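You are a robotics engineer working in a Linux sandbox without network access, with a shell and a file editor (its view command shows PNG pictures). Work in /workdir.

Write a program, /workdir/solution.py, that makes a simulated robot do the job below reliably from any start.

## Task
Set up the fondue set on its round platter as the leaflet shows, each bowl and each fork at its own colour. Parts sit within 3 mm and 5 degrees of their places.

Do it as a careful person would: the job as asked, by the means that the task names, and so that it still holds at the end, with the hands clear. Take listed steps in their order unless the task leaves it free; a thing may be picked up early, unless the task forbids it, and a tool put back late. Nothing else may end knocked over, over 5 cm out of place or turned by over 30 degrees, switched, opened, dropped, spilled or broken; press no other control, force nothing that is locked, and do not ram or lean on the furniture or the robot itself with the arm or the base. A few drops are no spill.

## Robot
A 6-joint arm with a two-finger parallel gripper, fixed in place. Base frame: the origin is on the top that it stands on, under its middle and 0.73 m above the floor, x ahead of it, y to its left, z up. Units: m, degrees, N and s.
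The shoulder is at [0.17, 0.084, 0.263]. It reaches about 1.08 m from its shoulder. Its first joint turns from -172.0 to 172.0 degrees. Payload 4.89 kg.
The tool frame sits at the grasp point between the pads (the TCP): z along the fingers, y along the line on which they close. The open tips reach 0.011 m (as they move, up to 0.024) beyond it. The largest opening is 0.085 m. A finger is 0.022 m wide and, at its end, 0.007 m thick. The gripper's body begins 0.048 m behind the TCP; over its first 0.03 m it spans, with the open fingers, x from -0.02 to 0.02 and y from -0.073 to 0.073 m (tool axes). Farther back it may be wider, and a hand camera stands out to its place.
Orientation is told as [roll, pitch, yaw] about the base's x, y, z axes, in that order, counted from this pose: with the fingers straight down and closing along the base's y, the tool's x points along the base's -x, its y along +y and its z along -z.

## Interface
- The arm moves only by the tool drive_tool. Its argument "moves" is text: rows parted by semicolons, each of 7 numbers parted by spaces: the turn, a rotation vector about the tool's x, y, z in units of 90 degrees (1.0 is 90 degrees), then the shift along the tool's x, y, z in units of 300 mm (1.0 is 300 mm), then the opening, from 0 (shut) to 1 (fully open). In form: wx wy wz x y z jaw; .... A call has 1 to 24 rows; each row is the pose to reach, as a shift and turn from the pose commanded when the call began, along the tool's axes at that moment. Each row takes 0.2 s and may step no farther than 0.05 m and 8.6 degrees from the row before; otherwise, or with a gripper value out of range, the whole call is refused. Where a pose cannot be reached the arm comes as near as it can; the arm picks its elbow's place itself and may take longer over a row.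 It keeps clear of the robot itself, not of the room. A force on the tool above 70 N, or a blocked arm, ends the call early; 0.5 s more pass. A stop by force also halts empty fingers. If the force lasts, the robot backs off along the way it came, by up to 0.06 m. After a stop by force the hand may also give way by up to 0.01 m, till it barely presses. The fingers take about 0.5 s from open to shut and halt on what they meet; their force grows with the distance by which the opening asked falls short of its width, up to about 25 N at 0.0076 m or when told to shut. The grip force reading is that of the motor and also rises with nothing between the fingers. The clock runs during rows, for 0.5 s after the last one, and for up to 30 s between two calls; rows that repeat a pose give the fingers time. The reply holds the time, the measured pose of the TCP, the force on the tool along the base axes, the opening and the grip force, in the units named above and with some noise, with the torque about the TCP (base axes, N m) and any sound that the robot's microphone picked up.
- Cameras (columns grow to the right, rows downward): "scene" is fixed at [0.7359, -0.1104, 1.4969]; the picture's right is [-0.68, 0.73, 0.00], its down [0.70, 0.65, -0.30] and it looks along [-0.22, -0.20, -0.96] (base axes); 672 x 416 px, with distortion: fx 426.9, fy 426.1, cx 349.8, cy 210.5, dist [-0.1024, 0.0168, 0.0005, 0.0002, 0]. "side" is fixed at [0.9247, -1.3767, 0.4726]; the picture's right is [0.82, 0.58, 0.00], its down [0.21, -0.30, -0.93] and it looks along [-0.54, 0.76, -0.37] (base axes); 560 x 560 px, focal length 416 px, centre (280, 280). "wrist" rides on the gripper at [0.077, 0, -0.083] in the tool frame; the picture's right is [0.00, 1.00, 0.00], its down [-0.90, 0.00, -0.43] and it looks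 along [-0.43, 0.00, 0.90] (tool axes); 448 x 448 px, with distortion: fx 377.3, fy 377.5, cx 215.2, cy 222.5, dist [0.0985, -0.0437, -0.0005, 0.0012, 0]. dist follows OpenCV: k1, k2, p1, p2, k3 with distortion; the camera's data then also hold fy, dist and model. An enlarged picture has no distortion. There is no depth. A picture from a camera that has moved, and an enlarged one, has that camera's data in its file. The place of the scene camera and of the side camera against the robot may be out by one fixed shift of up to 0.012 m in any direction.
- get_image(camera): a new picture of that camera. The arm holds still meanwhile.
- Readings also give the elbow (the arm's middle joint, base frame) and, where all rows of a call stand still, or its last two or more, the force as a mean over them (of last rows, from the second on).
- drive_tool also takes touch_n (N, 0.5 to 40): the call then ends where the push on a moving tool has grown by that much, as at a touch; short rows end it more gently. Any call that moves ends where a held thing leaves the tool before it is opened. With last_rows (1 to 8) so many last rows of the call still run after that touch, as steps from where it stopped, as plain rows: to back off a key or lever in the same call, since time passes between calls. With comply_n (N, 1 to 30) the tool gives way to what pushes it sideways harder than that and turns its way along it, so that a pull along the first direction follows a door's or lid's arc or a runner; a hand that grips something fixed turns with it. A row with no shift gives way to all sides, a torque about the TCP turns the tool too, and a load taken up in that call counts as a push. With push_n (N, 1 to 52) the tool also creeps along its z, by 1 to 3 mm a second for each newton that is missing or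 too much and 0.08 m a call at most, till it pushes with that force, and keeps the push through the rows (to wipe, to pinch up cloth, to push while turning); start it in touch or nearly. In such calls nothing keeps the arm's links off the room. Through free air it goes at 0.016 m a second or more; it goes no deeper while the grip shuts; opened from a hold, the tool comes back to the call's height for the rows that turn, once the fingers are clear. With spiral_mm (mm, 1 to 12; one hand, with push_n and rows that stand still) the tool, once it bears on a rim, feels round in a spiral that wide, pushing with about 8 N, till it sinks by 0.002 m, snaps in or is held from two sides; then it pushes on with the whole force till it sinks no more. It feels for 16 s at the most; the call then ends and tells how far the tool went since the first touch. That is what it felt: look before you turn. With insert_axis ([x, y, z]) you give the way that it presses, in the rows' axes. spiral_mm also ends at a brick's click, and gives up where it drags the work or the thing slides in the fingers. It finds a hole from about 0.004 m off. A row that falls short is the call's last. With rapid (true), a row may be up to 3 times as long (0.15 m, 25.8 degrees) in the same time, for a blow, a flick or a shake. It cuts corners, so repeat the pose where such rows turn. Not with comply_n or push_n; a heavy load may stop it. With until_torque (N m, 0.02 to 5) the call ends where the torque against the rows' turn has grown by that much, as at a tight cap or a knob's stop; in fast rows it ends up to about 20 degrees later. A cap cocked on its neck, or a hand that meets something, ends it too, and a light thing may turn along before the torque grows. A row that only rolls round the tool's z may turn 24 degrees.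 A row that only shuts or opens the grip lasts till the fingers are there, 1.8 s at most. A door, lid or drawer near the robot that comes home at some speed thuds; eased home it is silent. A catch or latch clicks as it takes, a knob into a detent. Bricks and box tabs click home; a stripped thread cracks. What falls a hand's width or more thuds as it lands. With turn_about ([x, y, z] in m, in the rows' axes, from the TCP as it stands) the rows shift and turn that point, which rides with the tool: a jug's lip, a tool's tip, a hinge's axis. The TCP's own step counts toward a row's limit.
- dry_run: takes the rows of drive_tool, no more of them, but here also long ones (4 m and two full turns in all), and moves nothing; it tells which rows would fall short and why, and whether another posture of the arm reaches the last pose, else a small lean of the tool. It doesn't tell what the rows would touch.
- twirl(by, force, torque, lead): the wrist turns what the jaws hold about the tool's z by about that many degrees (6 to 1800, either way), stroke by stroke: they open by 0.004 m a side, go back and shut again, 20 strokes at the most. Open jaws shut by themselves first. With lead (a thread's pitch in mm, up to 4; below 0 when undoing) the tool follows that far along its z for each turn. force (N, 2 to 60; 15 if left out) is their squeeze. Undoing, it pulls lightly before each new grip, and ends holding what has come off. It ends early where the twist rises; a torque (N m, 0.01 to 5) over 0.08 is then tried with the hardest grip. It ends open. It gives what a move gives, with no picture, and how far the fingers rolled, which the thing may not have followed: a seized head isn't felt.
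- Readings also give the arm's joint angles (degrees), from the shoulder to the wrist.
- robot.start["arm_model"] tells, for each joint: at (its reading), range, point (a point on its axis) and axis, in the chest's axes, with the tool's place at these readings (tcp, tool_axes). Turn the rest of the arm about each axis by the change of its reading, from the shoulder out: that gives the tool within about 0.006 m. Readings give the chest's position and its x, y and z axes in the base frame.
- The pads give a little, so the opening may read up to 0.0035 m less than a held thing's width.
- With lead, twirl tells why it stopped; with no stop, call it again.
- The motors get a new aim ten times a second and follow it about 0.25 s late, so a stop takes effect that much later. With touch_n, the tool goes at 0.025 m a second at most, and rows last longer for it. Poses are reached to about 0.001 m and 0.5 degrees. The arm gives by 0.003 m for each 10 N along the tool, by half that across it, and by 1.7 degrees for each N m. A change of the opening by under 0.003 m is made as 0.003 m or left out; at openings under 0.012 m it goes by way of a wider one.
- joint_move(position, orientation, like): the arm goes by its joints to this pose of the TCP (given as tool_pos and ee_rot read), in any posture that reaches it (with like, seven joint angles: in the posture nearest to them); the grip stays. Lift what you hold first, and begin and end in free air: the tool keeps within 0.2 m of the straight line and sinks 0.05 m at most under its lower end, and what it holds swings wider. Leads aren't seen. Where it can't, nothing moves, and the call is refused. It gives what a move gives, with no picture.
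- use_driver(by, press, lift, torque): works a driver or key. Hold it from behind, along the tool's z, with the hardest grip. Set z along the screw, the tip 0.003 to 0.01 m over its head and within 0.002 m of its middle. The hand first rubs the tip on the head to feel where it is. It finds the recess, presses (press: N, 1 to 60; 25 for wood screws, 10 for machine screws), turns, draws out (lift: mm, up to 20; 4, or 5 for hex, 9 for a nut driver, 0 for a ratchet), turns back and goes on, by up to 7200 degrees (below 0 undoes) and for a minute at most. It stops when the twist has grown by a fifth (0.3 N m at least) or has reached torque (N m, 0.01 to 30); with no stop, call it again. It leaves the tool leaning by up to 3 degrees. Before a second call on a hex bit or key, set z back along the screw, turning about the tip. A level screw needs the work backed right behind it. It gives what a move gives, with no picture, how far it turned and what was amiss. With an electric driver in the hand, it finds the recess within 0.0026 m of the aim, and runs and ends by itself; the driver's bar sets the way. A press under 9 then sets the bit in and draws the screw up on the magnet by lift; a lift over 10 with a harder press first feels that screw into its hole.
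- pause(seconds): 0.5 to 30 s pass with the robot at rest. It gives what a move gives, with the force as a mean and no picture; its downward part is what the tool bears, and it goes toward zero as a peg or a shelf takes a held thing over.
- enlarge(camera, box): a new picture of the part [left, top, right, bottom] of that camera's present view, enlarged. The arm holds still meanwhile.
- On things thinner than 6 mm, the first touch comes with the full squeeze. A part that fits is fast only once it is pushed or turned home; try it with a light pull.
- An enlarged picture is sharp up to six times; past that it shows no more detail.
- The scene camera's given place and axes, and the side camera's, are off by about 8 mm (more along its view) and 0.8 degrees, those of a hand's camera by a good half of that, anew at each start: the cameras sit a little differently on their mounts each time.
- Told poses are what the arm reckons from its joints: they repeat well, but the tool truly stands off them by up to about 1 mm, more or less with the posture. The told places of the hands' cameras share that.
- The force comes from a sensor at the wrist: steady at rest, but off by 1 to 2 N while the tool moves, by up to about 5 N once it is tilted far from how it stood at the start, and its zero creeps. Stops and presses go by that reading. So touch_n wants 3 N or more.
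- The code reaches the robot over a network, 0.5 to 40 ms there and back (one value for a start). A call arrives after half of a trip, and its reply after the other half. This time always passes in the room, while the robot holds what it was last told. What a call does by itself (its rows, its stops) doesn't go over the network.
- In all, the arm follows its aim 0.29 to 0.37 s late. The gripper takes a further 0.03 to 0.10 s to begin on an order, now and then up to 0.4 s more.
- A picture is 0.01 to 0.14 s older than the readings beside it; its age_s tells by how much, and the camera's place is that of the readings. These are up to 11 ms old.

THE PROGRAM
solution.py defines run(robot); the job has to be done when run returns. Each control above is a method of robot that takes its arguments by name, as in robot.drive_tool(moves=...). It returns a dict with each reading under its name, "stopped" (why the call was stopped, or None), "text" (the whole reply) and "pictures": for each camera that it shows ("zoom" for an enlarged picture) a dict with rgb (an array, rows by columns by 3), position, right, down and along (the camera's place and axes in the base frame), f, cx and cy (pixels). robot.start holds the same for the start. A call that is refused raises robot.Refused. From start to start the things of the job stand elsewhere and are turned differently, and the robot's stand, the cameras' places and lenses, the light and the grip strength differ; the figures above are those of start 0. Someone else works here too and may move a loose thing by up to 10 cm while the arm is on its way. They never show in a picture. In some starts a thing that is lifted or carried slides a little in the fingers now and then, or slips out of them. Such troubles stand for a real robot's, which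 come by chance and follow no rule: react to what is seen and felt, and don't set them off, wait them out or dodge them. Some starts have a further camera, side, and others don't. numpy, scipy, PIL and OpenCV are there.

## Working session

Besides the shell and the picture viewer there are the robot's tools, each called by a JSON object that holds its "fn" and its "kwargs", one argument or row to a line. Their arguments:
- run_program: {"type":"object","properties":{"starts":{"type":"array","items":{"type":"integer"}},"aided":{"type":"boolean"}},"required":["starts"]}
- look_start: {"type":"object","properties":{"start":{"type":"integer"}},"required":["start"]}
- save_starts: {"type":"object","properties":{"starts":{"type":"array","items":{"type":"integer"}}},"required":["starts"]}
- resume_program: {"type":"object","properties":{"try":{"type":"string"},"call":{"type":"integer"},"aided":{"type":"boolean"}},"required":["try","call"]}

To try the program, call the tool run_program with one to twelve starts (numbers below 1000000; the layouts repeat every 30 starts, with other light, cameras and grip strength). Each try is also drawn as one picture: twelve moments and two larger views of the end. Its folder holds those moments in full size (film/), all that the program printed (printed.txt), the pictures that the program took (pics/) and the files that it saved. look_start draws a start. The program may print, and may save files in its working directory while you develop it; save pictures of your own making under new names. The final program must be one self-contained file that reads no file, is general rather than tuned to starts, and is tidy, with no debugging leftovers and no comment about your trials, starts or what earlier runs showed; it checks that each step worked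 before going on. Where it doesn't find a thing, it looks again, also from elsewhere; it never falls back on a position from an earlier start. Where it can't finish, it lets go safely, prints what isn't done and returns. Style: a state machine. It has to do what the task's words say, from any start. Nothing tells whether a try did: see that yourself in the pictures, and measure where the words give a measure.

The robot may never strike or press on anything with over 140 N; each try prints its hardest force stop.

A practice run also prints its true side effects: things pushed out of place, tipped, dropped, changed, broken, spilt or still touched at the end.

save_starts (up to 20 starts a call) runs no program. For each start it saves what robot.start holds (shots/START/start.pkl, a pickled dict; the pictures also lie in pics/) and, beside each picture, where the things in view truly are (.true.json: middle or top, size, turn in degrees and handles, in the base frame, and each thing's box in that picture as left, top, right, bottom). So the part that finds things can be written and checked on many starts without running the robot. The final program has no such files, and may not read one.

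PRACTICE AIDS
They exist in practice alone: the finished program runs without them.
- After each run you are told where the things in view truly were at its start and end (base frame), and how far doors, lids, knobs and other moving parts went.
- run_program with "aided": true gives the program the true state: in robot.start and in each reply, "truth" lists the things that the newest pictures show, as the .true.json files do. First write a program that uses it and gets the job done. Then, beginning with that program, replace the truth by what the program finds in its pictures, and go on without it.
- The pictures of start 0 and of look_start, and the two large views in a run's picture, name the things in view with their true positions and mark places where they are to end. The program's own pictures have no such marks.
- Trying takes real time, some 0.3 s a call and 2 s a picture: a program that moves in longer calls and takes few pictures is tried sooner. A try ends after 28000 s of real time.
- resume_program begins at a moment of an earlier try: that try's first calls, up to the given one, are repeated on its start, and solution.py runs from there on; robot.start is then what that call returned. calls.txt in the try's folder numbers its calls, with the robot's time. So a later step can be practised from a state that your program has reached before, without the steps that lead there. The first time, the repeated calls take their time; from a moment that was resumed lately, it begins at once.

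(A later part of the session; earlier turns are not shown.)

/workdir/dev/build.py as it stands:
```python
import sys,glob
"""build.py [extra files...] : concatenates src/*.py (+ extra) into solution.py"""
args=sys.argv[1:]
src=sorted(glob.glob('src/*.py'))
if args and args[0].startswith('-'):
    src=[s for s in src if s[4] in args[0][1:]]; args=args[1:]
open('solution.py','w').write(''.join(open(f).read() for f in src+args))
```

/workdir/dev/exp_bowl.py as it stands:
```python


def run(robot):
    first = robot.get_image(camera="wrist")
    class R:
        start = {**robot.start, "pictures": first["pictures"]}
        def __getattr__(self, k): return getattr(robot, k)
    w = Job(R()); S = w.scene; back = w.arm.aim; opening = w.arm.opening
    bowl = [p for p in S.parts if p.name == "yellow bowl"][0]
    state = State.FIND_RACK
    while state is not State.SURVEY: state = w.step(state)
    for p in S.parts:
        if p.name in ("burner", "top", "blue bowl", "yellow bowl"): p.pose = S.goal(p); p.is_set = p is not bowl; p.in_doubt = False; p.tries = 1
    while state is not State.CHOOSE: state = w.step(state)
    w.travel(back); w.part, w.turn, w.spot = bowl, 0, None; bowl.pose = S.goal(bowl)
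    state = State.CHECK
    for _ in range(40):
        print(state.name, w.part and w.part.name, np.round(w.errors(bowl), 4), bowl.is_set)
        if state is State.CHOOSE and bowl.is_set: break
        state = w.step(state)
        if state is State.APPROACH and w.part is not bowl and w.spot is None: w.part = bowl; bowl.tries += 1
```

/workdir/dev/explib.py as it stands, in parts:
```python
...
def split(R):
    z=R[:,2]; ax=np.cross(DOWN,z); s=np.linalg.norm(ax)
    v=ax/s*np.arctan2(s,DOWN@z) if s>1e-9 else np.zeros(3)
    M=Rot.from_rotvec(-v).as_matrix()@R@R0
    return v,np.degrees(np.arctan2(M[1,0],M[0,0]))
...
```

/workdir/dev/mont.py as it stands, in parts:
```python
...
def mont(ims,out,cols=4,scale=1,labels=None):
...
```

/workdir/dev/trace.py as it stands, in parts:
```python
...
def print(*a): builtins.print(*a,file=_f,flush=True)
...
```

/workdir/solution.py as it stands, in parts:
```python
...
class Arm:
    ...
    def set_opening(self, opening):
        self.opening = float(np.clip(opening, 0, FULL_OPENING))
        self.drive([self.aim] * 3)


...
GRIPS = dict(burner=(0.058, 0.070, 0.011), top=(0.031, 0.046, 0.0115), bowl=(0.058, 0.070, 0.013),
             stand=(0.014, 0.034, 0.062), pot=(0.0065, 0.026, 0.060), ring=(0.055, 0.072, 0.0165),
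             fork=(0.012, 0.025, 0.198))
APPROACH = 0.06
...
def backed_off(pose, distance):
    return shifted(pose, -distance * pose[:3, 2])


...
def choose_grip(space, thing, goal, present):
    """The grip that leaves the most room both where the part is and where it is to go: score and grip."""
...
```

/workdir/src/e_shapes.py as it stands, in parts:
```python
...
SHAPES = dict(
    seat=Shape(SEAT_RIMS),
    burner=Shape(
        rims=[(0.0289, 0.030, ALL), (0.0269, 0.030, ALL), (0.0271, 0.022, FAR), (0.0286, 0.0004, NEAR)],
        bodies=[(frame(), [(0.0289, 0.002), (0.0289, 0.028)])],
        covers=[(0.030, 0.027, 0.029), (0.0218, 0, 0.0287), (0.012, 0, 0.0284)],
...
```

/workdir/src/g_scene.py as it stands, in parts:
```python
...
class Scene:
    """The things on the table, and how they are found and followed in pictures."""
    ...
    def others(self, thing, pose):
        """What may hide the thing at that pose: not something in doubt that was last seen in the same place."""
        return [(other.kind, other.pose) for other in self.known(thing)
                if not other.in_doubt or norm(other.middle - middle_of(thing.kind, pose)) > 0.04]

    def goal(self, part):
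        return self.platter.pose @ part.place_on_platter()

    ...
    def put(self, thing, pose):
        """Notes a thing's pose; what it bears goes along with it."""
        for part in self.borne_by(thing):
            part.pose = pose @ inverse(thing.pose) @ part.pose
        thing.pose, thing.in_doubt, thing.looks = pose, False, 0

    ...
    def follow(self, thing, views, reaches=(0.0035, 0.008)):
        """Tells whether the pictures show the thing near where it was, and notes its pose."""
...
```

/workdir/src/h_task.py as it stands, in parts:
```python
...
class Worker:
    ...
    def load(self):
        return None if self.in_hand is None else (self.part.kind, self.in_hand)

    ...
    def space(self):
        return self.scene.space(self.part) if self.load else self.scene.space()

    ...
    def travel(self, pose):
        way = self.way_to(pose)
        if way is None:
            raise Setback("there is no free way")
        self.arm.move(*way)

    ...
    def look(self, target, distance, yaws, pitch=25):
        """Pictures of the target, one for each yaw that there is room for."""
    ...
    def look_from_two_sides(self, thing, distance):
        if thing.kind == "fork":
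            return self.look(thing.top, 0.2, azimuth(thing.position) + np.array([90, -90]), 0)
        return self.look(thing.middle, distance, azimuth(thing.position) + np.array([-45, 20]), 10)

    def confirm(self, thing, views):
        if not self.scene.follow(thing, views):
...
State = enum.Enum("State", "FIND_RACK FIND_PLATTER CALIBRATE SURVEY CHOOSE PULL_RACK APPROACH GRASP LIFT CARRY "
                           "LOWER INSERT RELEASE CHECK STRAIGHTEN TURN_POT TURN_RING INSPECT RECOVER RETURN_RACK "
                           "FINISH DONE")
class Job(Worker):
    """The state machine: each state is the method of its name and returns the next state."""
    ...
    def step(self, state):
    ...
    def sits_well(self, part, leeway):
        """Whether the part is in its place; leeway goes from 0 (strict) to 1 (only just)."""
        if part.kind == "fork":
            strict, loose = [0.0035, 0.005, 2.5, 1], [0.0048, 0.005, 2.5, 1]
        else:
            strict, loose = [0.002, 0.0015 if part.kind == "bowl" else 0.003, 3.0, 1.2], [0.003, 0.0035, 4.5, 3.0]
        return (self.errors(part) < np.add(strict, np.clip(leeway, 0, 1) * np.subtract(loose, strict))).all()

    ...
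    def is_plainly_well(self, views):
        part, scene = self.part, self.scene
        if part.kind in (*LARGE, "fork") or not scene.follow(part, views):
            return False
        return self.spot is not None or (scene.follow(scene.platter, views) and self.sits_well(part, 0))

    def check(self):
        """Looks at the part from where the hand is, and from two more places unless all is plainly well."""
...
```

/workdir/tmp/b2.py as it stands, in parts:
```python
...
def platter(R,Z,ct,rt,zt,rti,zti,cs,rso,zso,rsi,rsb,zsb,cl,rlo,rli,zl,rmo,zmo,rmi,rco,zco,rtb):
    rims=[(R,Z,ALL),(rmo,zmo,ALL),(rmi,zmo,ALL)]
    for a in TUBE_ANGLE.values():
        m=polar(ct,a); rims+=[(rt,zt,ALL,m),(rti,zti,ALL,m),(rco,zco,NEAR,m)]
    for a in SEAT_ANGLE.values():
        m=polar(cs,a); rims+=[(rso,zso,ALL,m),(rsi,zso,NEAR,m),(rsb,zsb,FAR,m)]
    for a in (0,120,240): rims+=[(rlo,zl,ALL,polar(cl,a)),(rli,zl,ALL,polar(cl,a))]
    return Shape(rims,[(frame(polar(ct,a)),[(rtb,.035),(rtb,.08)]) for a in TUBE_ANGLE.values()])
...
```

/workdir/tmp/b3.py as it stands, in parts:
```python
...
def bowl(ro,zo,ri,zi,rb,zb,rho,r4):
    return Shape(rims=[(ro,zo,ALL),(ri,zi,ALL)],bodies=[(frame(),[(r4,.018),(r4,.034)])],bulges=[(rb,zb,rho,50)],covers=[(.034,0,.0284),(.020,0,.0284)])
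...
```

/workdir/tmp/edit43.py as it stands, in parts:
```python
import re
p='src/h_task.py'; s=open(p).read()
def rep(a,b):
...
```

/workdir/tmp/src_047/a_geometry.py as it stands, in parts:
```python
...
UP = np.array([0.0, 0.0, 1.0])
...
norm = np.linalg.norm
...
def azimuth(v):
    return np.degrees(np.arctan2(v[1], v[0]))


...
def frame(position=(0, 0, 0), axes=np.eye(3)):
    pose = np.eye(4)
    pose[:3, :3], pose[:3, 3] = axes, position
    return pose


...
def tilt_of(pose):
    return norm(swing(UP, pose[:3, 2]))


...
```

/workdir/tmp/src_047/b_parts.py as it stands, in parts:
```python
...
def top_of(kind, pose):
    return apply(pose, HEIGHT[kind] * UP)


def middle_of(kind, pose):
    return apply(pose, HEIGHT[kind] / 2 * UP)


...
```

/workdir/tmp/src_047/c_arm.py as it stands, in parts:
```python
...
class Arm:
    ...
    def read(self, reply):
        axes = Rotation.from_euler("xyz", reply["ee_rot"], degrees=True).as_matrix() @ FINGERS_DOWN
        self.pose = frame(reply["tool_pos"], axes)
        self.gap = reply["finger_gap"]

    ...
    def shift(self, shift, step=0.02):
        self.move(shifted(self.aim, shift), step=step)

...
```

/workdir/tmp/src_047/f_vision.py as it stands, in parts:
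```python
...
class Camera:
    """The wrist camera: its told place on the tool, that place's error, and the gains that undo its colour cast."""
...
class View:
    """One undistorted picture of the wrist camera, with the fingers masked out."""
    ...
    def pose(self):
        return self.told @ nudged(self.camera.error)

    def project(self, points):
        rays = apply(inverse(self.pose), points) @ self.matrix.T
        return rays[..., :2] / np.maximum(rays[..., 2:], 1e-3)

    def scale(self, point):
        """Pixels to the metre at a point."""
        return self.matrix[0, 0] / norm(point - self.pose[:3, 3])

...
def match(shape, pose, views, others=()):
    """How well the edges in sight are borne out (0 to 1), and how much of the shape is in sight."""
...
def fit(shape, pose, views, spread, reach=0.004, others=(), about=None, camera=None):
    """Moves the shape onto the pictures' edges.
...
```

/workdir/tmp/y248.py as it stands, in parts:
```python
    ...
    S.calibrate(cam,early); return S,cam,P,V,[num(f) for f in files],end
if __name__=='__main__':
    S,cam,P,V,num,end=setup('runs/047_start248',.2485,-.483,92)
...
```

```bash
cd /workdir; cat src/e_shapes.py | sed -n 1,110p; sed -n 120,262p src/f_vision.py
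```

```text
# ------------------------------------------------------------------ what the parts look like

ALL, NEAR, FAR = 0, 1, -1


class Shape:
    """The edges of a part, in its own frame.

    rims:    (radius, height, half that shows, frame if not the part's own) of circles
    bodies:  (frame, profile of (radius, height)) of turned bodies, which give outlines
    bulges:  (radius, height, roundness, steepest slope) of rounded bands, which give outlines too
    lines:   (corners, the way their face looks) of chains of straight edges
    covers:  (height, inner radius, outer radius) of discs that hide what lies behind them
    patches: (colour, or None for the part's own, points) of places that show a colour
    """

    def __init__(self, rims=(), bodies=(), bulges=(), lines=(), covers=(), patches=()):
        self.bulges, self.covers, self.patches = bulges, covers, patches
        rows = []
        for radius, height, half, *place in rims:
            place = place[0] if place else frame()
            out = circle(1.0, int(np.clip(radius / 0.0007, 14, 72)), start=0.1)
            rows.append(np.c_[apply(place, radius * out + height * UP), np.cross(UP, out) @ place[:3, :3].T,
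                              half * out @ place[:3, :3].T])
        for corners, facing in lines:
            for start, end in itertools.pairwise(np.array(corners, float)):
                points = np.linspace(start, end, int(norm(end - start) / 0.008) + 5)[1:-1]
                rows.append(np.c_[points, np.tile([*unit(end - start), *facing], (len(points), 1))])
        self.creases = np.vstack(rows)
        self.bodies = []
        for place, profile in bodies:
            steps = []
            for low, high in zip(np.array(profile), np.array(profile[1:])):
                count, slope = int(norm(high - low) / 0.005) + 1, unit(high - low)
                steps += [[*(low + (high - low) * (k + 0.5) / count), slope[1], -slope[0]] for k in range(count)]
            self.bodies.append((place, np.array(steps)))

    def edges(self, eye):
        """Points on the edges, their directions, and which of them show from the eye."""
        points, directions = [self.creases[:, :3]], [self.creases[:, 3:6]]
        shown = [((eye - points[0]) * self.creases[:, 6:]).sum(1) >= 0]
        for place, steps in self.bodies:
            seen_from = apply(inverse(place), eye)
            radius, height, outward, upward = steps.T
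            cosine = (radius * outward + (height - seen_from[2]) * upward) / (norm(seen_from[:2]) * outward + 1e-9)
            for sign in (1, -1):
                a = np.arctan2(seen_from[1], seen_from[0]) + sign * np.arccos(np.clip(cosine, -1, 1))
                point = np.c_[radius * np.cos(a), radius * np.sin(a), height]
                normal = np.c_[outward * np.cos(a), outward * np.sin(a), upward]
                points.append(apply(place, point))
                directions.append(np.cross(normal, point - seen_from) @ place[:3, :3].T)
                shown.append(abs(cosine) < 0.9)
        for radius, height, roundness, steepest in self.bulges:
            out = circle(1.0, 48)
            ahead, above = out @ eye - radius + roundness, eye[2] - height
            slope = np.arctan2(above, ahead) - np.arccos(np.minimum(roundness / np.hypot(above, ahead), 1))
            normal = np.cos(slope)[:, None] * out + np.sin(slope)[:, None] * UP
            points.append((radius - roundness) * out + height * UP + roundness * normal)
            directions.append(np.cross(normal, points[-1] - eye))
            shown.append(abs(slope) < np.radians(steepest))
        points, directions, shown = np.vstack(points), np.vstack(directions), np.concatenate(shown)
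        for height, inner, outer in self.covers:
            share = (height - points[:, 2]) / (eye[2] - points[:, 2] + 1e-9)
            passing = norm(points[:, :2] + share[:, None] * (eye[:2] - points[:, :2]), axis=1)
            shown &= ~((share > 1e-3) & (share < 1) & (passing > inner) & (passing < outer))
        return points, directions, shown


SEAT_RIMS = [(0.0261, 0.0263, ALL), (0.0245, 0.0263, NEAR), (0.0239, 0.0235, FAR)]


@functools.cache
def platter_shape(free_seats=(), free_middle=False):
    rims, bodies = [(0.1452, 0.0195, ALL)], []
    for angle in TUBE_ANGLE.values():
        tube = frame(polar(TUBE_CIRCLE, angle))
        rims += [(0.0072, 0.0815, ALL, tube), (0.0039, 0.0810, ALL, tube), (0.0105, PLATTER_TOP, NEAR, tube)]
        bodies.append((tube, [(0.007, 0.035), (0.007, 0.080)]))
    for colour in free_seats:
        rims += [(*rim, frame(polar(SEAT_CIRCLE, SEAT_ANGLE[colour]))) for rim in SEAT_RIMS]
    if free_middle:
        rims += [(0.0328, 0.0297, ALL), (0.0305, 0.0297, ALL)]
        rims += [(r, 0.0335, ALL, frame(polar(LEG_CIRCLE, a))) for r in (0.0082, 0.0056) for a in LEG_ANGLES]
    patches = [(colour, circle(0.010, 4, polar(SEAT_CIRCLE, angle, 0.026))) for colour, angle in SEAT_ANGLE.items()]
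    return Shape(rims, bodies, patches=patches)


def rectangle(back, front, right, left, height):
    return [(x, y, height) for x, y in ((back, right), (front, right), (front, left), (back, left), (back, right))]


POT_HANDLE = frame([0.066, 0, 0.0565], rotation([0, 90, 0]))
TINE = [(0, 0.023), (0.0012, 0.023), (0.0012, 0.004), (0.0023, 0), (0.0034, 0.004), (0.0034, 0.0285), (0.0018, 0.0357)]
TINES = [([(side * x, face * 0.0008, z) for x, z in TINE], (0, face, 0)) for side in (1, -1) for face in (1, -1)]
HANDLE_RIMS = [(0.0045, 0.2304, ALL), (0.0061, 0.2284, ALL), (0.0060, 0.2057, NEAR), (0.0042, 0.142, NEAR)]
RING_HOLES = [(0.0034, 0, ALL, spun(a) @ frame([0.043, 0, 0.0123], rotation([0, 14, 0]))) for a in range(0, 360, 60)]
RING_COLLAR = [(height, 0.0272, 0.0282) for height in (0.028, 0.025, 0.022, 0.019)]
CAP = [(None, np.outer([0.212, 0.217, 0.222, 0.226], UP))]
SHAPES = dict(
    seat=Shape(SEAT_RIMS),
    burner=Shape(
        rims=[(0.0289, 0.030, ALL), (0.0269, 0.030, ALL), (0.0271, 0.022, FAR), (0.0286, 0.0004, NEAR)],
        bodies=[(frame(), [(0.0289, 0.002), (0.0289, 0.028)])],
        covers=[(0.030, 0.027, 0.029), (0.0218, 0, 0.0287), (0.012, 0, 0.0284)],
        patches=[("steel", circle(0.014, 8, 0.025 * UP))]),
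    top=Shape(
        rims=[(0.0300, 0.0083, ALL), (0.0150, 0.023, ALL), (0.0130, 0.023, ALL), (0.0156, 0.0106, NEAR)]
        + [(0.0024, 0.0100, ALL, frame(polar(0.0225, a))) for a in range(0, 360, 45)],
            self.maps[name] = np.where(is_plain, 255 * inside, 90).astype(np.uint8)
        return self.maps[name]

    def edge_map(self, sector, slack):
        """How clearly an edge faces one of twelve ways, within so many pixels of each pixel."""
        if (sector, slack) not in self.maps:
            xx, xy, yy = np.moveaxis(self.tensor, 2, 0)
            nx, ny, _ = polar(1, 15 * sector)
            total = xx + yy + 1e-6
            facing = (xx * nx * nx + 2 * xy * nx * ny + yy * ny * ny) / total
            clear = facing ** 8 * total / (total + 2 * EDGE_CONTRAST ** 2)
            near = cv2.dilate(clear.astype(np.float32), np.ones((2 * slack + 1,) * 2))
            near = 0.7 * cv2.blur(near, (2 * slack + 1,) * 2) + 0.3 * near
            self.maps[sector, slack] = np.where(self.free, 255 * near, 80).astype(np.uint8)
        return self.maps[sector, slack]


def hidden(solids, eye, points):
    """Which points one of the cylinders hides from the eye."""
    blocked = np.zeros(len(points), bool)
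    for start, end, radius in solids:
        length, axis = norm(end - start), unit(end - start)
        rays, offset = points - eye, eye - start
        rise = rays @ axis + 1e-12
        ends = np.sort([-(offset @ axis) / rise, (length - offset @ axis) / rise], 0).clip(0, 0.99)
        flat, base = rays - np.outer(rise, axis), offset - (offset @ axis) * axis
        share = np.clip(-(flat @ base) / ((flat * flat).sum(1) + 1e-12), *ends)
        blocked |= (ends[1] > ends[0]) & (norm(base + share[:, None] * flat, axis=1) < radius + 0.001)
    return blocked


def match(shape, pose, views, others=()):
    """How well the edges in sight are borne out (0 to 1), and how much of the shape is in sight."""
    clear, share = [np.zeros(0)], 0.0
    for view in views:
        _, pixels, normals, seen = view.edges(shape, pose, others)
        share = max(share, seen)
        if len(pixels):
            slack = max(0.6, 0.0004 * view.scale(pose[:3, 3]))
            clear.append(view.across(pixels, normals, np.array([-slack, 0, slack]))[1].max(1))
    clear = np.concatenate(clear)
    return clear.sum() / (len(clear) + 3), share


def edge_gaps(view, shape, pose, reach, others):
    """Edge points, how far the picture's edges lie from them, their weights and their sensitivity."""
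    points, pixels, normals, _ = view.edges(shape, pose, others)
    if not len(points):
        return np.zeros((0, 3)), np.zeros(0), np.zeros(0), np.zeros((0, 3))
    scale = view.scale(points.mean(0))
    width = max(reach * scale, 0.9)
    step = max(0.5, width / 6)
    offsets = step * np.arange(-np.ceil(2.2 * width / step), np.ceil(2.2 * width / step) + 1)
    steep, clear = view.across(pixels, normals, offsets)
    window = np.exp(-0.5 * (offsets / width) ** 2)
    if reach > 0.001:
        pull = clear ** 2 * window
        gaps, weights = pull @ offsets / (pull.sum(1) + 1e-6), pull.max(1)
    else:
        peaks = (steep[:, 1:-1] >= steep[:, :-2]) & (steep[:, 1:-1] > steep[:, 2:])
        merit = peaks * (clear * np.sqrt(steep) * window)[:, 1:-1]
        row, best = np.arange(len(points)), merit.argmax(1) + 1
        before, at, after = steep[row, best - 1], steep[row, best], steep[row, best + 1]
        summit = 0.5 * (before - after) / np.minimum(before - 2 * at + after, -1e-6)
        gaps = offsets[best] + step * np.clip(summit, -1, 1)
        weights = (merit.max(1) > 0) * clear[row, best] / (1 + (gaps / width) ** 2) ** 2
    local = apply(inverse(view.pose), points)
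    slope = np.c_[normals, -(normals * local[:, :2]).sum(1) / local[:, 2]] * (view.matrix[0, 0] / local[:, 2:])
    return points, gaps, weights / (0.5 + 0.0008 * scale) ** 2, slope @ view.pose[:3, :3].T


def nudged(change):
    return frame(change[:3], rotation(np.degrees(change[3:])))


def fit(shape, pose, views, spread, reach=0.004, others=(), about=None, camera=None):
    """Moves the shape onto the pictures' edges.

    spread tells how far it may be off: three shifts and three turns, in the frame about.
    With a camera, the camera's place on its mount is fitted too.
    """
    about = frame(pose[:3, 3]) if about is None else about
    pivot = about[:3, 3]
    basis = np.kron(np.eye(2), about[:3, :3]) * np.r_[spread[:3], np.radians(spread[3:])]
    mount = np.r_[[0.006] * 3, np.radians([0.6] * 3)] * (camera is not None)
    start, amount = shifted(pose, -pivot), np.zeros(12)
    if camera:
        amount[6:] = camera.error / mount
    stages = [r for r in (0.012, 0.008, 0.005, 0.0035, 0.0025, 0.0017, 0.0012) if r <= reach]
    for stage in sorted(stages * 2, reverse=True) + [0.001, 0.0007, 0.0005, 0.0005]:
        normal, side = np.eye(12), -amount
        for view in views:
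            points, gaps, weights, slope = edge_gaps(view, shape, pose, stage, others)
            eye, arms = view.pose, points - pivot - basis[:3] @ amount[:6]
            rows = np.c_[np.c_[slope, np.cross(arms, slope)] @ basis,
                         -np.c_[slope @ eye[:3, :3], np.cross(points - eye[:3, 3], slope) @ eye[:3, :3]] * mount]
            normal += rows.T @ (rows * weights[:, None])
            side = side + rows.T @ (gaps * weights) * (1.6 if stage > 0.001 else 1.0)
        amount += np.linalg.solve(normal, side)
        pose = shifted(nudged(basis @ amount[:6]) @ start, pivot)
        if camera:
            camera.error = mount * amount[6:]
    return pose


def colour_share(shape, own_colour, pose, views, others=()):
    """How many of the shape's patches in sight have their colour (0 to 1)."""
    shares = [0.5]
    for view in views:
        for colour, points in shape.patches:
            pixels, seen = view.sight(apply(pose, points), others)
            shares += list(view.sample(view.colour(colour or own_colour), pixels)[seen] / 255)
    return np.mean(shares)


def sweep(shape, own_colour, guesses, views, span, step):
    """Slides each guessed pose over a square of the table; returns the best places, best first."""
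    count = 2 * int(span / step) + 1
    grid = np.array([[step, 0, -step * (count // 2)], [0, step, -step * (count // 2)], [0, 0, 0]])
    found = []
    for guess, view in itertools.product(guesses, views):
        eye = view.pose
        points, directions, shown = shape.edges(apply(inverse(guess), eye[:3, 3]))
        chosen = np.flatnonzero(shown)[::int(shown.sum() / 60) + 1]
        points, directions = apply(guess, points[chosen]), directions[chosen] @ guess[:3, :3].T
        run = view.project(points + 1e-4 * directions) - view.project(points)
        sectors = np.round(np.degrees(np.arctan2(-run[:, 0], run[:, 1])) / 15).astype(int) % 12
        slack = int(np.clip(0.8 * step * view.scale(guess[:3, 3]), 1, 6))
        edges = [(view.edge_map(sector, slack), point) for sector, point in zip(sectors, points)]
        colours = [(view.colour(colour or own_colour), point) for colour, points in shape.patches
                   for point in apply(guess, points)]
        lens, score = view.matrix @ eye[:3, :3].T, 1.0
        for layers, floor in ((edges, 0.0), (colours, 0.3)):
            total = np.zeros((count, count), np.float32)
            for image, point in layers:
                total += cv2.warpPerspective(image, lens @ (grid + np.outer(point - eye[:3, 3], UP)), (count, count),
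                                             borderValue=50, flags=cv2.INTER_NEAREST | cv2.WARP_INVERSE_MAP)
            score = score * (floor + (1 - floor) * total / (255 * len(layers) + 1))
        for _ in range(4):
            row, column = np.unravel_index(score.argmax(), score.shape)
            found.append((score[row, column], shifted(guess, grid @ [column, row, 1])))
            cv2.circle(score, (int(column), int(row)), 5, 0, -1)
    return [pose for _, pose in sorted(found, key=lambda entry: -entry[0])]
```

```bash
cd /workdir; sed -n 1,60p src/f_vision.py; sed -n 110,135p src/e_shapes.py; cat > tmp/b49.py <<'E'
exec(open('tmp/y248.py').read().split("if __name__")[0])
d='runs/049_start248'
num=lambda f:int(f.split('/')[-1].split('_')[0])
files=sorted(glob.glob(d+'/pics/*_wrist.json'),key=num); print([num(f) for f in files])
ims=[cv2.imread(files[i][:-4]+'png')[...,::-1] for i in (0,-1)]
mont(ims,'tmp/a.png',2,1,['first','last'])
for i in (0,-1): print(json.load(open(files[i])))
E
python3 tmp/b49.py
```

```text
# ------------------------------------------------------------------ pictures and fitting shapes to them

# Ranges of hue (degrees), saturation and brightness.
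COLOURS = dict(red=(-22, 11, 0.4, 1, 0.04, 2), yellow=(39, 68, 0.48, 1, 0.04, 2), green=(80, 170, 0.22, 1, 0.04, 2),
               blue=(195, 245, 0.28, 1, 0.04, 2), purple=(252, 320, 0.25, 1, 0.04, 2), white=(0, 360, 0, 0.22, 0.18, 2),
               brass=(33, 62, 0.3, 1, 0.04, 2), iron=(0, 360, 0, 0.25, 0, 0.55), steel=(0, 360, 0, 0.27, 0, 2),
               wood=(5, 28, 0.3, 1, 0.04, 2), paper=(0, 360, 0, 0.17, 0.4, 2), table=(20, 90, 0.11, 0.44, 0.38, 2))
EDGE_CONTRAST = 5.0


def told_pose(picture):
    u, _, v = np.linalg.svd(np.array([picture["right"], picture["down"], picture["along"]]).T)
    return frame(picture["position"], u @ v)


def edge_tensor(rgb):
    """Products of the colour gradients; in deep shade, where the grain is strong, they are taken more coarsely."""
    tones = 16 * np.sqrt(rgb.astype(np.float32) + 4)
    fine, coarse = (cv2.GaussianBlur(tones, (0, 0), size) for size in (0.7, 1.6))
    brightest = cv2.blur(cv2.dilate(coarse.max(2), np.ones((9, 9))), (9, 9))
    shade = np.clip((135 - brightest) / 35, 0, 1)[..., None]
    gx, gy = (((1 - shade) * cv2.Scharr(fine, -1, *order) + 3 * shade * cv2.Scharr(coarse, -1, *order)) / 32
              for order in ((1, 0), (0, 1)))
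    return np.dstack([(gx * gx).sum(2), (gx * gy).sum(2), (gy * gy).sum(2)])


class Camera:
    """The wrist camera: its told place on the tool, that place's error, and the gains that undo its colour cast."""

    def __init__(self, mount):
        self.mount, self.error, self.balance = mount, np.zeros(6), np.ones(3)

    def viewpoint(self, target, distance, yaw, pitch, above=0.0):
        """The tool pose from which the target is in the middle of the picture, or so many focal lengths above."""
        pose = hand_pose((0, 0, 0), yaw, pitch)
        return shifted(pose, target - apply(pose @ self.mount, distance * unit([0, -above, 1])))


class View:
    """One undistorted picture of the wrist camera, with the fingers masked out."""

    def __init__(self, picture, gap, camera):
        self.camera, self.told = camera, told_pose(picture)
        self.tool = self.told @ inverse(camera.mount)
        f, cx, cy = picture["f"], picture["cx"] - 0.5, picture["cy"] - 0.5
        self.matrix = np.array([[f, 0, cx], [0, picture.get("fy", f), cy], [0, 0, 1]])
        self.rgb = np.ascontiguousarray(picture["rgb"])
        self.free = np.full(self.rgb.shape[:2], 255, np.uint8)
        if "dist" in picture:
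            maps = cv2.initUndistortRectifyMap(self.matrix, np.array(picture["dist"], float), None, self.matrix,
                                               self.rgb.shape[1::-1], cv2.CV_32FC1)
            self.rgb = cv2.remap(self.rgb, *maps, cv2.INTER_CUBIC, borderMode=cv2.BORDER_REPLICATE)
            self.free = cv2.remap(self.free, *maps, cv2.INTER_NEAREST)
        for low, high in zip(*(corners[:3] for corners in hand_boxes(gap))):
            for side in (1, -1):
                corners = np.array(list(itertools.product(*zip(low, high)))) * [1, side, 1]
                corners[:, 1] = side * np.maximum(side * corners[:, 1], gap / 2)
                pixels = self.project(apply(self.tool, corners))
        + [(0.0024, 0.0100, ALL, frame(polar(0.0225, a))) for a in range(0, 360, 45)],
        covers=[(0.023, 0, 0.0152), (0.016, 0, 0.015)],
        patches=[("brass", circle(0.022, 8, 0.009 * UP, np.pi / 8))]),
    bowl=Shape(
        rims=[(0.0286, 0.0354, ALL), (0.0260, 0.0351, ALL)],
        bodies=[(frame(), [(0.0289, 0.018), (0.0289, 0.034)])],
        bulges=[(0.0291, 0.017, 0.020, 50)],
        covers=[(0.034, 0, 0.0284), (0.020, 0, 0.0284)],
        patches=[(None, circle(0.017, 8, 0.026 * UP))]),
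    stand=Shape(
        rims=[(0.0655, 0.088, ALL), (0.0537, 0.088, ALL), (0.0657, 0.0782, NEAR), (0.0520, 0.0785, FAR)]
        + [(0.0033, 0.0018, NEAR, frame(polar(LEG_CIRCLE, a))) for a in LEG_ANGLES],
        bodies=[(frame(polar(LEG_CIRCLE, a)), [(0.0036, 0.012), (0.0036, 0.078)]) for a in LEG_ANGLES],
        covers=[(0.0879, 0.0535, 0.0658), (0.0791, 0.0525, 0.0655)],
        patches=[("iron", circle(0.060, 12, 0.088 * UP))]),
    pot=Shape(
        rims=[(0.0623, 0.085, ALL), (0.0595, 0.085, ALL), (0.0109, 0.1022, ALL, POT_HANDLE)],
        bodies=[(POT_HANDLE, [(0.0069, 0.006), (0.0069, 0.018)]),
                (POT_HANDLE, [(0.0101, 0.024), (0.0115, 0.058), (0.0109, 0.098)])],
        bulges=[(0.070, 0.045, 0.072, 45)],
        covers=[(0.0849, 0, 0.061)],
        patches=[("steel", circle(0.040, 8, 0.083 * UP))]),
    ring=Shape(
        rims=[(0.0641, 0.008, ALL), (0.0273, 0.028, ALL), (0.0289, 0.0165, NEAR), (0.0277, 0.0147, FAR), *RING_HOLES],
        covers=RING_COLLAR,
        patches=[("steel", circle(0.052, 12, 0.011 * UP, np.pi / 12))]),
[181, 184, 186, 189, 191, 193, 195, 198, 200, 203, 206, 208, 210, 213, 215]
{'position': [0.4448, -0.0846, 0.1868], 'right': [0.4979, 0.8672, -0.0033], 'down': [0.853, -0.4891, 0.1818], 'along': [0.156, -0.0934, -0.9833], 'f': 377.3, 'cx': 215.2, 'cy': 222.5, 'fy': 377.5, 'dist': [0.0985, -0.0437, -0.0005, 0.0012, 0], 'model': 'radial', 'age_s': 0.034}
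{'position': [0.1882, -0.3925, 0.34], 'right': [0.6909, 0.7229, 0.0038], 'down': [0.7229, -0.6909, 0.0079], 'along': [0.0083, -0.0027, -1.0], 'f': 377.3, 'cx': 215.2, 'cy': 222.5, 'fy': 377.5, 'dist': [0.0985, -0.0437, -0.0005, 0.0012, 0], 'model': 'radial', 'age_s': 0.055}
```

View /workdir/tmp/a.png

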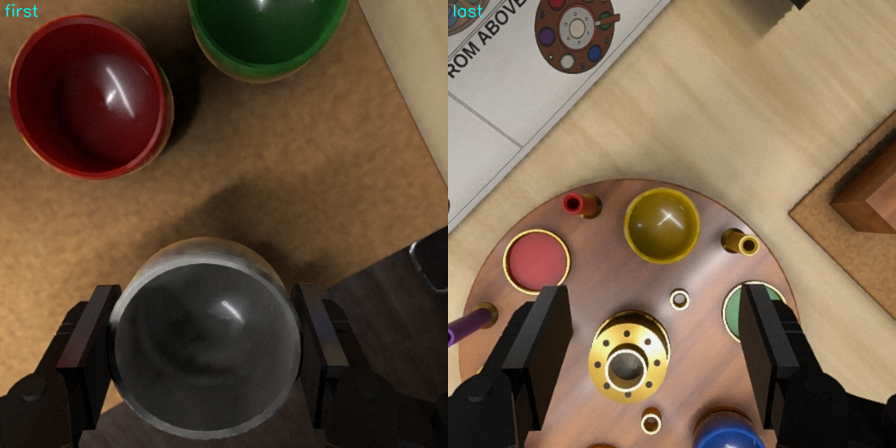

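```bash
cd /workdir
cat > dev/exp_bowl2.py <<'E'


def run(robot):
    import pickle
    first = robot.get_image(camera="wrist")
    shots = []
    class R:
        start = {**robot.start, "pictures": first["pictures"]}
        def __getattr__(self, k): return getattr(robot, k)
        def get_image(self, **k):
            r = robot.get_image(**k); shots.append(r["pictures"]["wrist"]); return r
    w = Job(R()); S = w.scene
    w.arm.shift(0.08 * UP)
    state = State.FIND_RACK
    while state is not State.SURVEY: state = w.step(state)
    for p in S.parts:
        if p.name in ("burner", "top", "blue bowl", "yellow bowl"): p.pose = S.goal(p); p.is_set = True; p.in_doubt = False; p.tries = 1
    while state is not State.CHOOSE: state = w.step(state)
    out = []
    for name in ("yellow bowl", "blue bowl"):
        b = [p for p in S.parts if p.name == name][0]; b.pose = S.goal(b)
        for pitch in (-20, 70):
            for yaw in (-135, -45, 45, 135):
                try:
                    v = w.look(b.middle, 0.22, [azimuth(b.position) + yaw], pitch)[0]
                    out.append((name, pitch, yaw, shots[-1], w.arm.gap)); print(name, pitch, yaw, np.round(v.pose[:3, 2], 2), np.round(norm(v.pose[:3, 3] - b.middle), 3))
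                except Setback as e: print(name, pitch, yaw, e)
    pickle.dump(dict(views=out, mount=w.camera.mount, error=w.camera.error, balance=w.camera.balance, poses={t.name: t.pose for t in S.things}), open("obl.pkl", "wb"))
E
python3 dev/build.py dev/exp_bowl2.py
```

```text
(no output)
```

{"fn": "resume_program", "kwargs": {
  "try": "047_start248",
  "call": 154
}}

```text
start 248: the program ran to its end; ended at 431 s after 62 calls; force stops 0; side effects: none; picture: runs/050_start248/film.png
truly, at the start (base frame, m): fondue platter middle [0.248, -0.483, 0.041], turned 92.0 degrees; spirit burner middle [0.395, -0.264, 0.023], turned 90.0 degrees; burner top middle [0.482, -0.186, 0.012], turned -5.0 degrees; iron pot stand middle [0.35, -0.756, 0.052], turned 95.0 degrees; fondue pot middle [0.171, -0.867, 0.05], turned -99.0 degrees; splash ring middle [0.394, -0.922, 0.022], turned 132.0 degrees; red sauce bowl middle [0.307, -0.112, 0.026], turned 90.0 degrees; red fondue fork middle [0.2, -0.17, 0.123], turned 90.0 degrees; yellow sauce bowl middle [0.395, -0.188, 0.026], turned 90.0 degrees; yellow fondue fork middle [0.2, -0.05, 0.123], turned 90.0 degrees; green sauce bowl middle [0.307, -0.036, 0.026], turned 90.0 degrees; green fondue fork middle [0.2, -0.25, 0.123], turned 90.0 degrees; blue sauce bowl middle [0.406, -0.018, 0.026], turned -167.0 degrees; blue fondue fork middle [0.2, -0.09, 0.123], turned 90.0 degrees; white sauce bowl middle [0.395, -0.112, 0.026], turned 90.0 degrees; white fondue fork middle [0.2, -0.13, 0.123], turned 90.0 degrees
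truly, at the end (base frame, m): fondue platter middle [0.248, -0.483, 0.041], turned 92.0 degrees; spirit burner middle [0.249, -0.483, 0.037], turned 92.0 degrees; burner top middle [0.248, -0.483, 0.057], turned 2.0 degrees; iron pot stand middle [0.35, -0.756, 0.052], turned 95.0 degrees; fondue pot middle [0.171, -0.867, 0.05], turned -99.0 degrees; splash ring middle [0.394, -0.922, 0.022], turned 132.0 degrees; red sauce bowl middle [0.403, -0.111, 0.026], turned 90.0 degrees; red fondue fork middle [0.298, -0.17, 0.123], turned 90.0 degrees; yellow sauce bowl middle [0.19, -0.392, 0.043], turned 35.0 degrees; yellow fondue fork middle [0.297, -0.049, 0.123], turned 90.0 degrees; green sauce bowl middle [0.403, -0.035, 0.026], turned 90.0 degrees; green fondue fork middle [0.299, -0.25, 0.123], turned 90.0 degrees; blue sauce bowl middle [0.356, -0.479, 0.04], turned -180.0 degrees; blue fondue fork middle [0.297, -0.089, 0.123], turned 90.0 degrees; white sauce bowl middle [0.49, -0.112, 0.026], turned 91.0 degrees; white fondue fork middle [0.297, -0.129, 0.123], turned 90.0 degrees
yellow bowl -20 -135 [-0.67  0.24 -0.7 ] 0.224
yellow bowl -20 -45 [-0.24 -0.67 -0.7 ] 0.224
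yellow bowl -20 45 [ 0.48 -0.17 -0.86] 0.224
yellow bowl -20 135 [ 0.24  0.67 -0.7 ] 0.224
yellow bowl 70 -135 [ 0.07  0.49 -0.87] 0.224
yellow bowl 70 -45 [-0.02  0.7  -0.71] 0.257
yellow bowl 70 45 [-0.47  0.15 -0.87] 0.225
yellow bowl 70 135 [-0.48 -0.1  -0.87] 0.225
blue bowl -20 -135 [-0.7   0.11 -0.7 ] 0.224
blue bowl -20 -45 [-0.11 -0.7  -0.7 ] 0.224
blue bowl -20 45 [ 0.7  -0.11 -0.7 ] 0.224
blue bowl -20 135 [ 0.11  0.71 -0.7 ] 0.224
blue bowl 70 -135 [ 0.25 -0.02 -0.97] 0.225
blue bowl 70 -45 [ 0.06  0.49 -0.87] 0.224
blue bowl 70 45 [-0.68 -0.15 -0.72] 0.224
blue bowl 70 135 [-0.52 -0.47 -0.72] 0.224
```

```bash
cd /workdir; python3 dev/build.py; cat > tmp/b50.py <<'E'
exec(open('tmp/y248.py').read().split("if __name__")[0])
D=pickle.load(open('runs/050_start248/obl.pkl','rb'))
cam=Camera(D['mount']); cam.error=D['error']; cam.balance=D['balance']
S=Scene()
for t in S.things:
    t.pose=D['poses'][t.name]; t.in_doubt=False
    if t.name in ("burner", "top", "blue bowl", "yellow bowl"): t.is_set=True
plat=S.platter.pose
VS={}
for name,pitch,yaw,pic,gap in D['views']: VS.setdefault(name,[]).append(View(pic,gap,cam))
if __name__=='__main__':
  ims=[];lab=[]
  for name,vs in VS.items():
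    b=[p for p in S.parts if p.name==name][0]
    for i,v in enumerate(vs):
        g=S.goal(b); c=v.project(middle_of('bowl',g)); h=int(.05*v.scale(g[:3,3]))
        ims.append(cv2.resize(cv2.getRectSubPix(v.rgb,(2*h,2*h),tuple(map(float,c))),(300,300),interpolation=cv2.INTER_CUBIC)); lab.append(f'{name} {i}')
  mont(ims,'tmp/a.png',4,1,lab)
  for name,vs in VS.items():
    b=[p for p in S.parts if p.name==name][0]
    for k in ([0],[1],[2],[3],[0,1],[1,3],[0,2],[0,3],[1,2],[2,3],[4,6],[5,7],[0,1,3]):
        v=[vs[i] for i in k]; S.put(S.platter,plat); okp=S.follow(S.platter,v); b.pose=S.goal(b); ok=S.follow(b,v); g=S.goal(b)
        o=(b.middle-middle_of('bowl',g))*1e3
        sh,oth=SHAPES['bowl'],S.others(b,g); q=b.pose
        for r in (.005,.0025): q=fit(sh,q,v,[.004,.004,.004,8,8,3],r,oth,frame(top_of('bowl',q)))
        o2=(middle_of('bowl',q)-middle_of('bowl',g))*1e3
        print(name,k,okp,ok,'follow %.1f/%.1f/%.1f m%.2f'%(norm(o[:2]),o[2],tilt_of(b.pose),match(sh,b.pose,v,oth)[0]),' free %.1f/%.1f/%.1f m%.2f'%(norm(o2[:2]),o2[2],tilt_of(q),match(sh,q,v,oth)[0]),'goal m%.2f'%match(sh,g,v,oth)[0])
E
python3 tmp/b50.py
```

```text
yellow bowl [0] True True follow 1.2/2.8/7.5 m0.75  free 1.2/2.8/7.5 m0.75 goal m0.52
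yellow bowl [1] True True follow 1.1/2.9/8.5 m0.85  free 1.1/2.9/8.5 m0.85 goal m0.60
yellow bowl [2] True True follow 1.0/1.8/8.7 m0.85  free 1.0/1.8/8.7 m0.85 goal m0.67
yellow bowl [3] True True follow 1.0/3.3/9.6 m0.77  free 1.0/3.3/9.6 m0.77 goal m0.59
yellow bowl [0, 1] True True follow 0.7/3.3/8.3 m0.79  free 0.7/3.3/8.3 m0.79 goal m0.55
yellow bowl [1, 3] True True follow 1.1/2.9/9.7 m0.81  free 1.1/2.9/9.7 m0.81 goal m0.58
yellow bowl [0, 2] True True follow 0.4/3.4/10.2 m0.79  free 0.4/3.4/10.2 m0.79 goal m0.58
yellow bowl [0, 3] True True follow 0.9/3.3/9.4 m0.78  free 0.9/3.3/9.4 m0.78 goal m0.57
yellow bowl [1, 2] True True follow 0.9/3.4/9.2 m0.84  free 0.9/3.4/9.2 m0.84 goal m0.64
yellow bowl [2, 3] True True follow 0.7/3.3/9.3 m0.81  free 0.7/3.3/9.3 m0.81 goal m0.63
yellow bowl [4, 6] True True follow 0.9/4.1/9.2 m0.84  free 0.9/4.1/9.2 m0.84 goal m0.68
yellow bowl [5, 7] True True follow 0.9/4.0/9.2 m0.84  free 1.0/4.0/9.2 m0.84 goal m0.70
yellow bowl [0, 1, 3] True True follow 0.8/3.3/9.2 m0.79  free 0.8/3.3/9.2 m0.79 goal m0.56
blue bowl [0] True True follow 1.4/-0.8/0.0 m0.80  free 2.0/-1.3/0.8 m0.80 goal m0.77
blue bowl [1] True True follow 1.5/-0.8/0.0 m0.84  free 2.3/-1.4/0.5 m0.84 goal m0.82
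blue bowl [2] True True follow 1.0/-1.2/0.0 m0.79  free 1.5/-1.9/1.8 m0.80 goal m0.79
blue bowl [3] True True follow 0.3/-0.6/0.0 m0.79  free 0.4/-0.8/0.3 m0.79 goal m0.76
blue bowl [0, 1] True True follow 0.9/-0.1/0.0 m0.81  free 1.0/-0.2/0.7 m0.81 goal m0.78
blue bowl [1, 3] True True follow 0.8/-0.2/0.0 m0.80  free 0.8/-0.2/0.4 m0.80 goal m0.79
blue bowl [0, 2] True True follow 1.0/-0.1/0.0 m0.80  free 1.0/-0.1/0.7 m0.80 goal m0.77
blue bowl [0, 3] True True follow 0.8/0.1/0.0 m0.81  free 0.8/0.1/0.3 m0.80 goal m0.78
blue bowl [1, 2] True True follow 0.8/-0.4/0.0 m0.81  free 0.9/-0.4/0.3 m0.81 goal m0.80
blue bowl [2, 3] True True follow 0.6/-0.2/0.0 m0.79  free 0.6/-0.2/0.3 m0.79 goal m0.78
blue bowl [4, 6] True True follow 0.9/0.4/0.0 m0.87  free 0.8/0.4/0.3 m0.87 goal m0.84
blue bowl [5, 7] True True follow 0.7/0.5/0.0 m0.82  free 0.7/0.5/0.0 m0.82 goal m0.81
blue bowl [0, 1, 3] True True follow 0.9/0.0/0.0 m0.81  free 1.0/0.0/0.3 m0.81 goal m0.79
```

View /workdir/tmp/a.png

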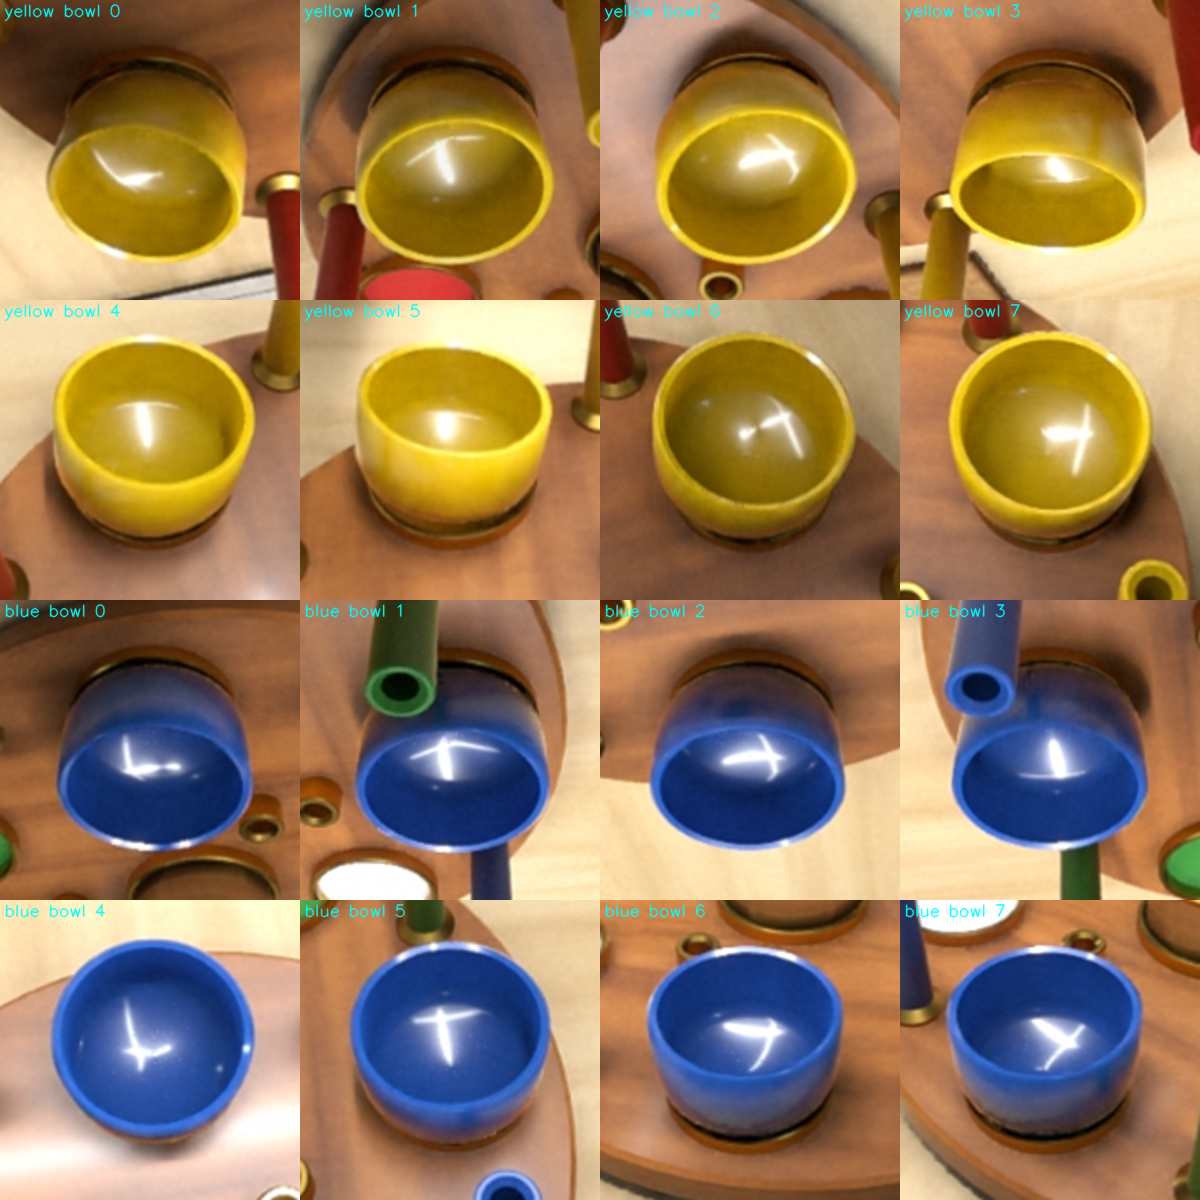

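```bash
cd /workdir; python3 - <<'E'
p='src/h_task.py'; s=open(p).read()
s=s.replace('''            return self.look(thing.top, 0.2, azimuth(thing.position) + np.array([90, -90]), 0)
''','''            return self.look(thing.top, 0.2, azimuth(thing.position) + np.array([90, -90]), 0)
        if thing.kind == "bowl":  # One that rides on the rim of its seat shows it only from near and aslant.
            return self.look(thing.middle, 0.22, azimuth(thing.position) + np.array([-45, 45]), -20)
''')
s=s.replace('''        return self.spot is not None or (scene.follow(scene.platter, views) and self.sits_well(part, 0))
''','''        return self.spot is not None or (
            part.kind != "bowl" and scene.follow(scene.platter, views) and self.sits_well(part, 0))
''')
s=s.replace('0.0015 if part.kind == "bowl" else 0.003','0.002 if part.kind == "bowl" else 0.003')
open(p,'w').write(s)
p='dev/exp_bowl.py'; s=open(p).read()
s=s.replace("    state = State.FIND_RACK\n","    w.arm.shift(0.08 * UP); state = State.FIND_RACK\n")
s=s.replace("w.travel(back); w.part, w.turn, w.spot = bowl, 0, None; bowl.pose = S.goal(bowl)","w.part, w.turn, w.spot = bowl, 0, None; bowl.pose = S.goal(bowl); w.travel(backed_off(bowl.pose @ choose_grip(S.space(bowl), bowl, bowl.pose, w.arm.aim)[1], APPROACH)); w.arm.set_opening(GRIPS['bowl'][1])")
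open(p,'w').write(s)
E
grep -n "look_from_two_sides" src/*.py; python3 dev/build.py dev/exp_bowl.py; awk 'length>120' src/*.py
```

```text
src/h_task.py:76:    def look_from_two_sides(self, thing, distance):
src/h_task.py:491:            views = self.look_from_two_sides(part, 0.36)
src/h_task.py:641:            views += self.look_from_two_sides(part, 0.3)
src/h_task.py:719:        views = self.look_from_two_sides(ring, 0.3)
src/h_task.py:727:            views = self.look_from_two_sides(fork, 0.3)
```

{"fn": "resume_program", "kwargs": {
  "try": "047_start248",
  "call": 154
}}

```text
start 248: the program ran to its end; ended at 394 s after 57 calls; force stops 0; side effects: none; picture: runs/051_start248/film.png
truly, at the start (base frame, m): fondue platter middle [0.248, -0.483, 0.041], turned 92.0 degrees; spirit burner middle [0.395, -0.264, 0.023], turned 90.0 degrees; burner top middle [0.482, -0.186, 0.012], turned -5.0 degrees; iron pot stand middle [0.35, -0.756, 0.052], turned 95.0 degrees; fondue pot middle [0.171, -0.867, 0.05], turned -99.0 degrees; splash ring middle [0.394, -0.922, 0.022], turned 132.0 degrees; red sauce bowl middle [0.307, -0.112, 0.026], turned 90.0 degrees; red fondue fork middle [0.2, -0.17, 0.123], turned 90.0 degrees; yellow sauce bowl middle [0.395, -0.188, 0.026], turned 90.0 degrees; yellow fondue fork middle [0.2, -0.05, 0.123], turned 90.0 degrees; green sauce bowl middle [0.307, -0.036, 0.026], turned 90.0 degrees; green fondue fork middle [0.2, -0.25, 0.123], turned 90.0 degrees; blue sauce bowl middle [0.406, -0.018, 0.026], turned -167.0 degrees; blue fondue fork middle [0.2, -0.09, 0.123], turned 90.0 degrees; white sauce bowl middle [0.395, -0.112, 0.026], turned 90.0 degrees; white fondue fork middle [0.2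, -0.13, 0.123], turned 90.0 degrees
truly, at the end (base frame, m): fondue platter middle [0.248, -0.483, 0.041], turned 92.0 degrees; spirit burner middle [0.249, -0.483, 0.037], turned 92.0 degrees; burner top middle [0.248, -0.483, 0.057], turned 2.0 degrees; iron pot stand middle [0.35, -0.756, 0.052], turned 95.0 degrees; fondue pot middle [0.171, -0.867, 0.05], turned -99.0 degrees; splash ring middle [0.394, -0.922, 0.022], turned 132.0 degrees; red sauce bowl middle [0.403, -0.111, 0.026], turned 90.0 degrees; red fondue fork middle [0.298, -0.17, 0.123], turned 90.0 degrees; yellow sauce bowl middle [0.19, -0.392, 0.04], turned 35.0 degrees; yellow fondue fork middle [0.297, -0.049, 0.123], turned 90.0 degrees; green sauce bowl middle [0.403, -0.035, 0.026], turned 90.0 degrees; green fondue fork middle [0.299, -0.25, 0.123], turned 90.0 degrees; blue sauce bowl middle [0.356, -0.479, 0.04], turned -180.0 degrees; blue fondue fork middle [0.297, -0.089, 0.123], turned 90.0 degrees; white sauce bowl middle [0.49, -0.112, 0.026], turned 91.0 degrees; white fondue fork middle [0.297, -0.129, 0.123], turned 90.0 degrees
CHECK yellow bowl [0.     0.     0.0043 0.    ] False
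CHOOSE yellow bowl [8.0000e-04 3.6000e-03 8.7803e+00 0.0000e+00] False
APPROACH yellow bowl [8.0000e-04 3.6000e-03 8.7803e+00 0.0000e+00] False
GRASP yellow bowl [5.0000e-04 2.5000e-03 9.7398e+00 0.0000e+00] False
LIFT yellow bowl [4.0000e-04 2.8000e-03 9.3347e+00 0.0000e+00] False
CARRY yellow bowl [8.0000e-04 4.7700e-02 9.3466e+00 0.0000e+00] False
LOWER yellow bowl [0.0012 0.0798 0.1632 0.    ] False
RELEASE yellow bowl [0.0006 0.0005 0.1705 0.    ] False
CHECK yellow bowl [0.     0.     0.0002 0.    ] False
CHOOSE yellow bowl [0.0005 0.0003 0.0022 0.    ] True
```

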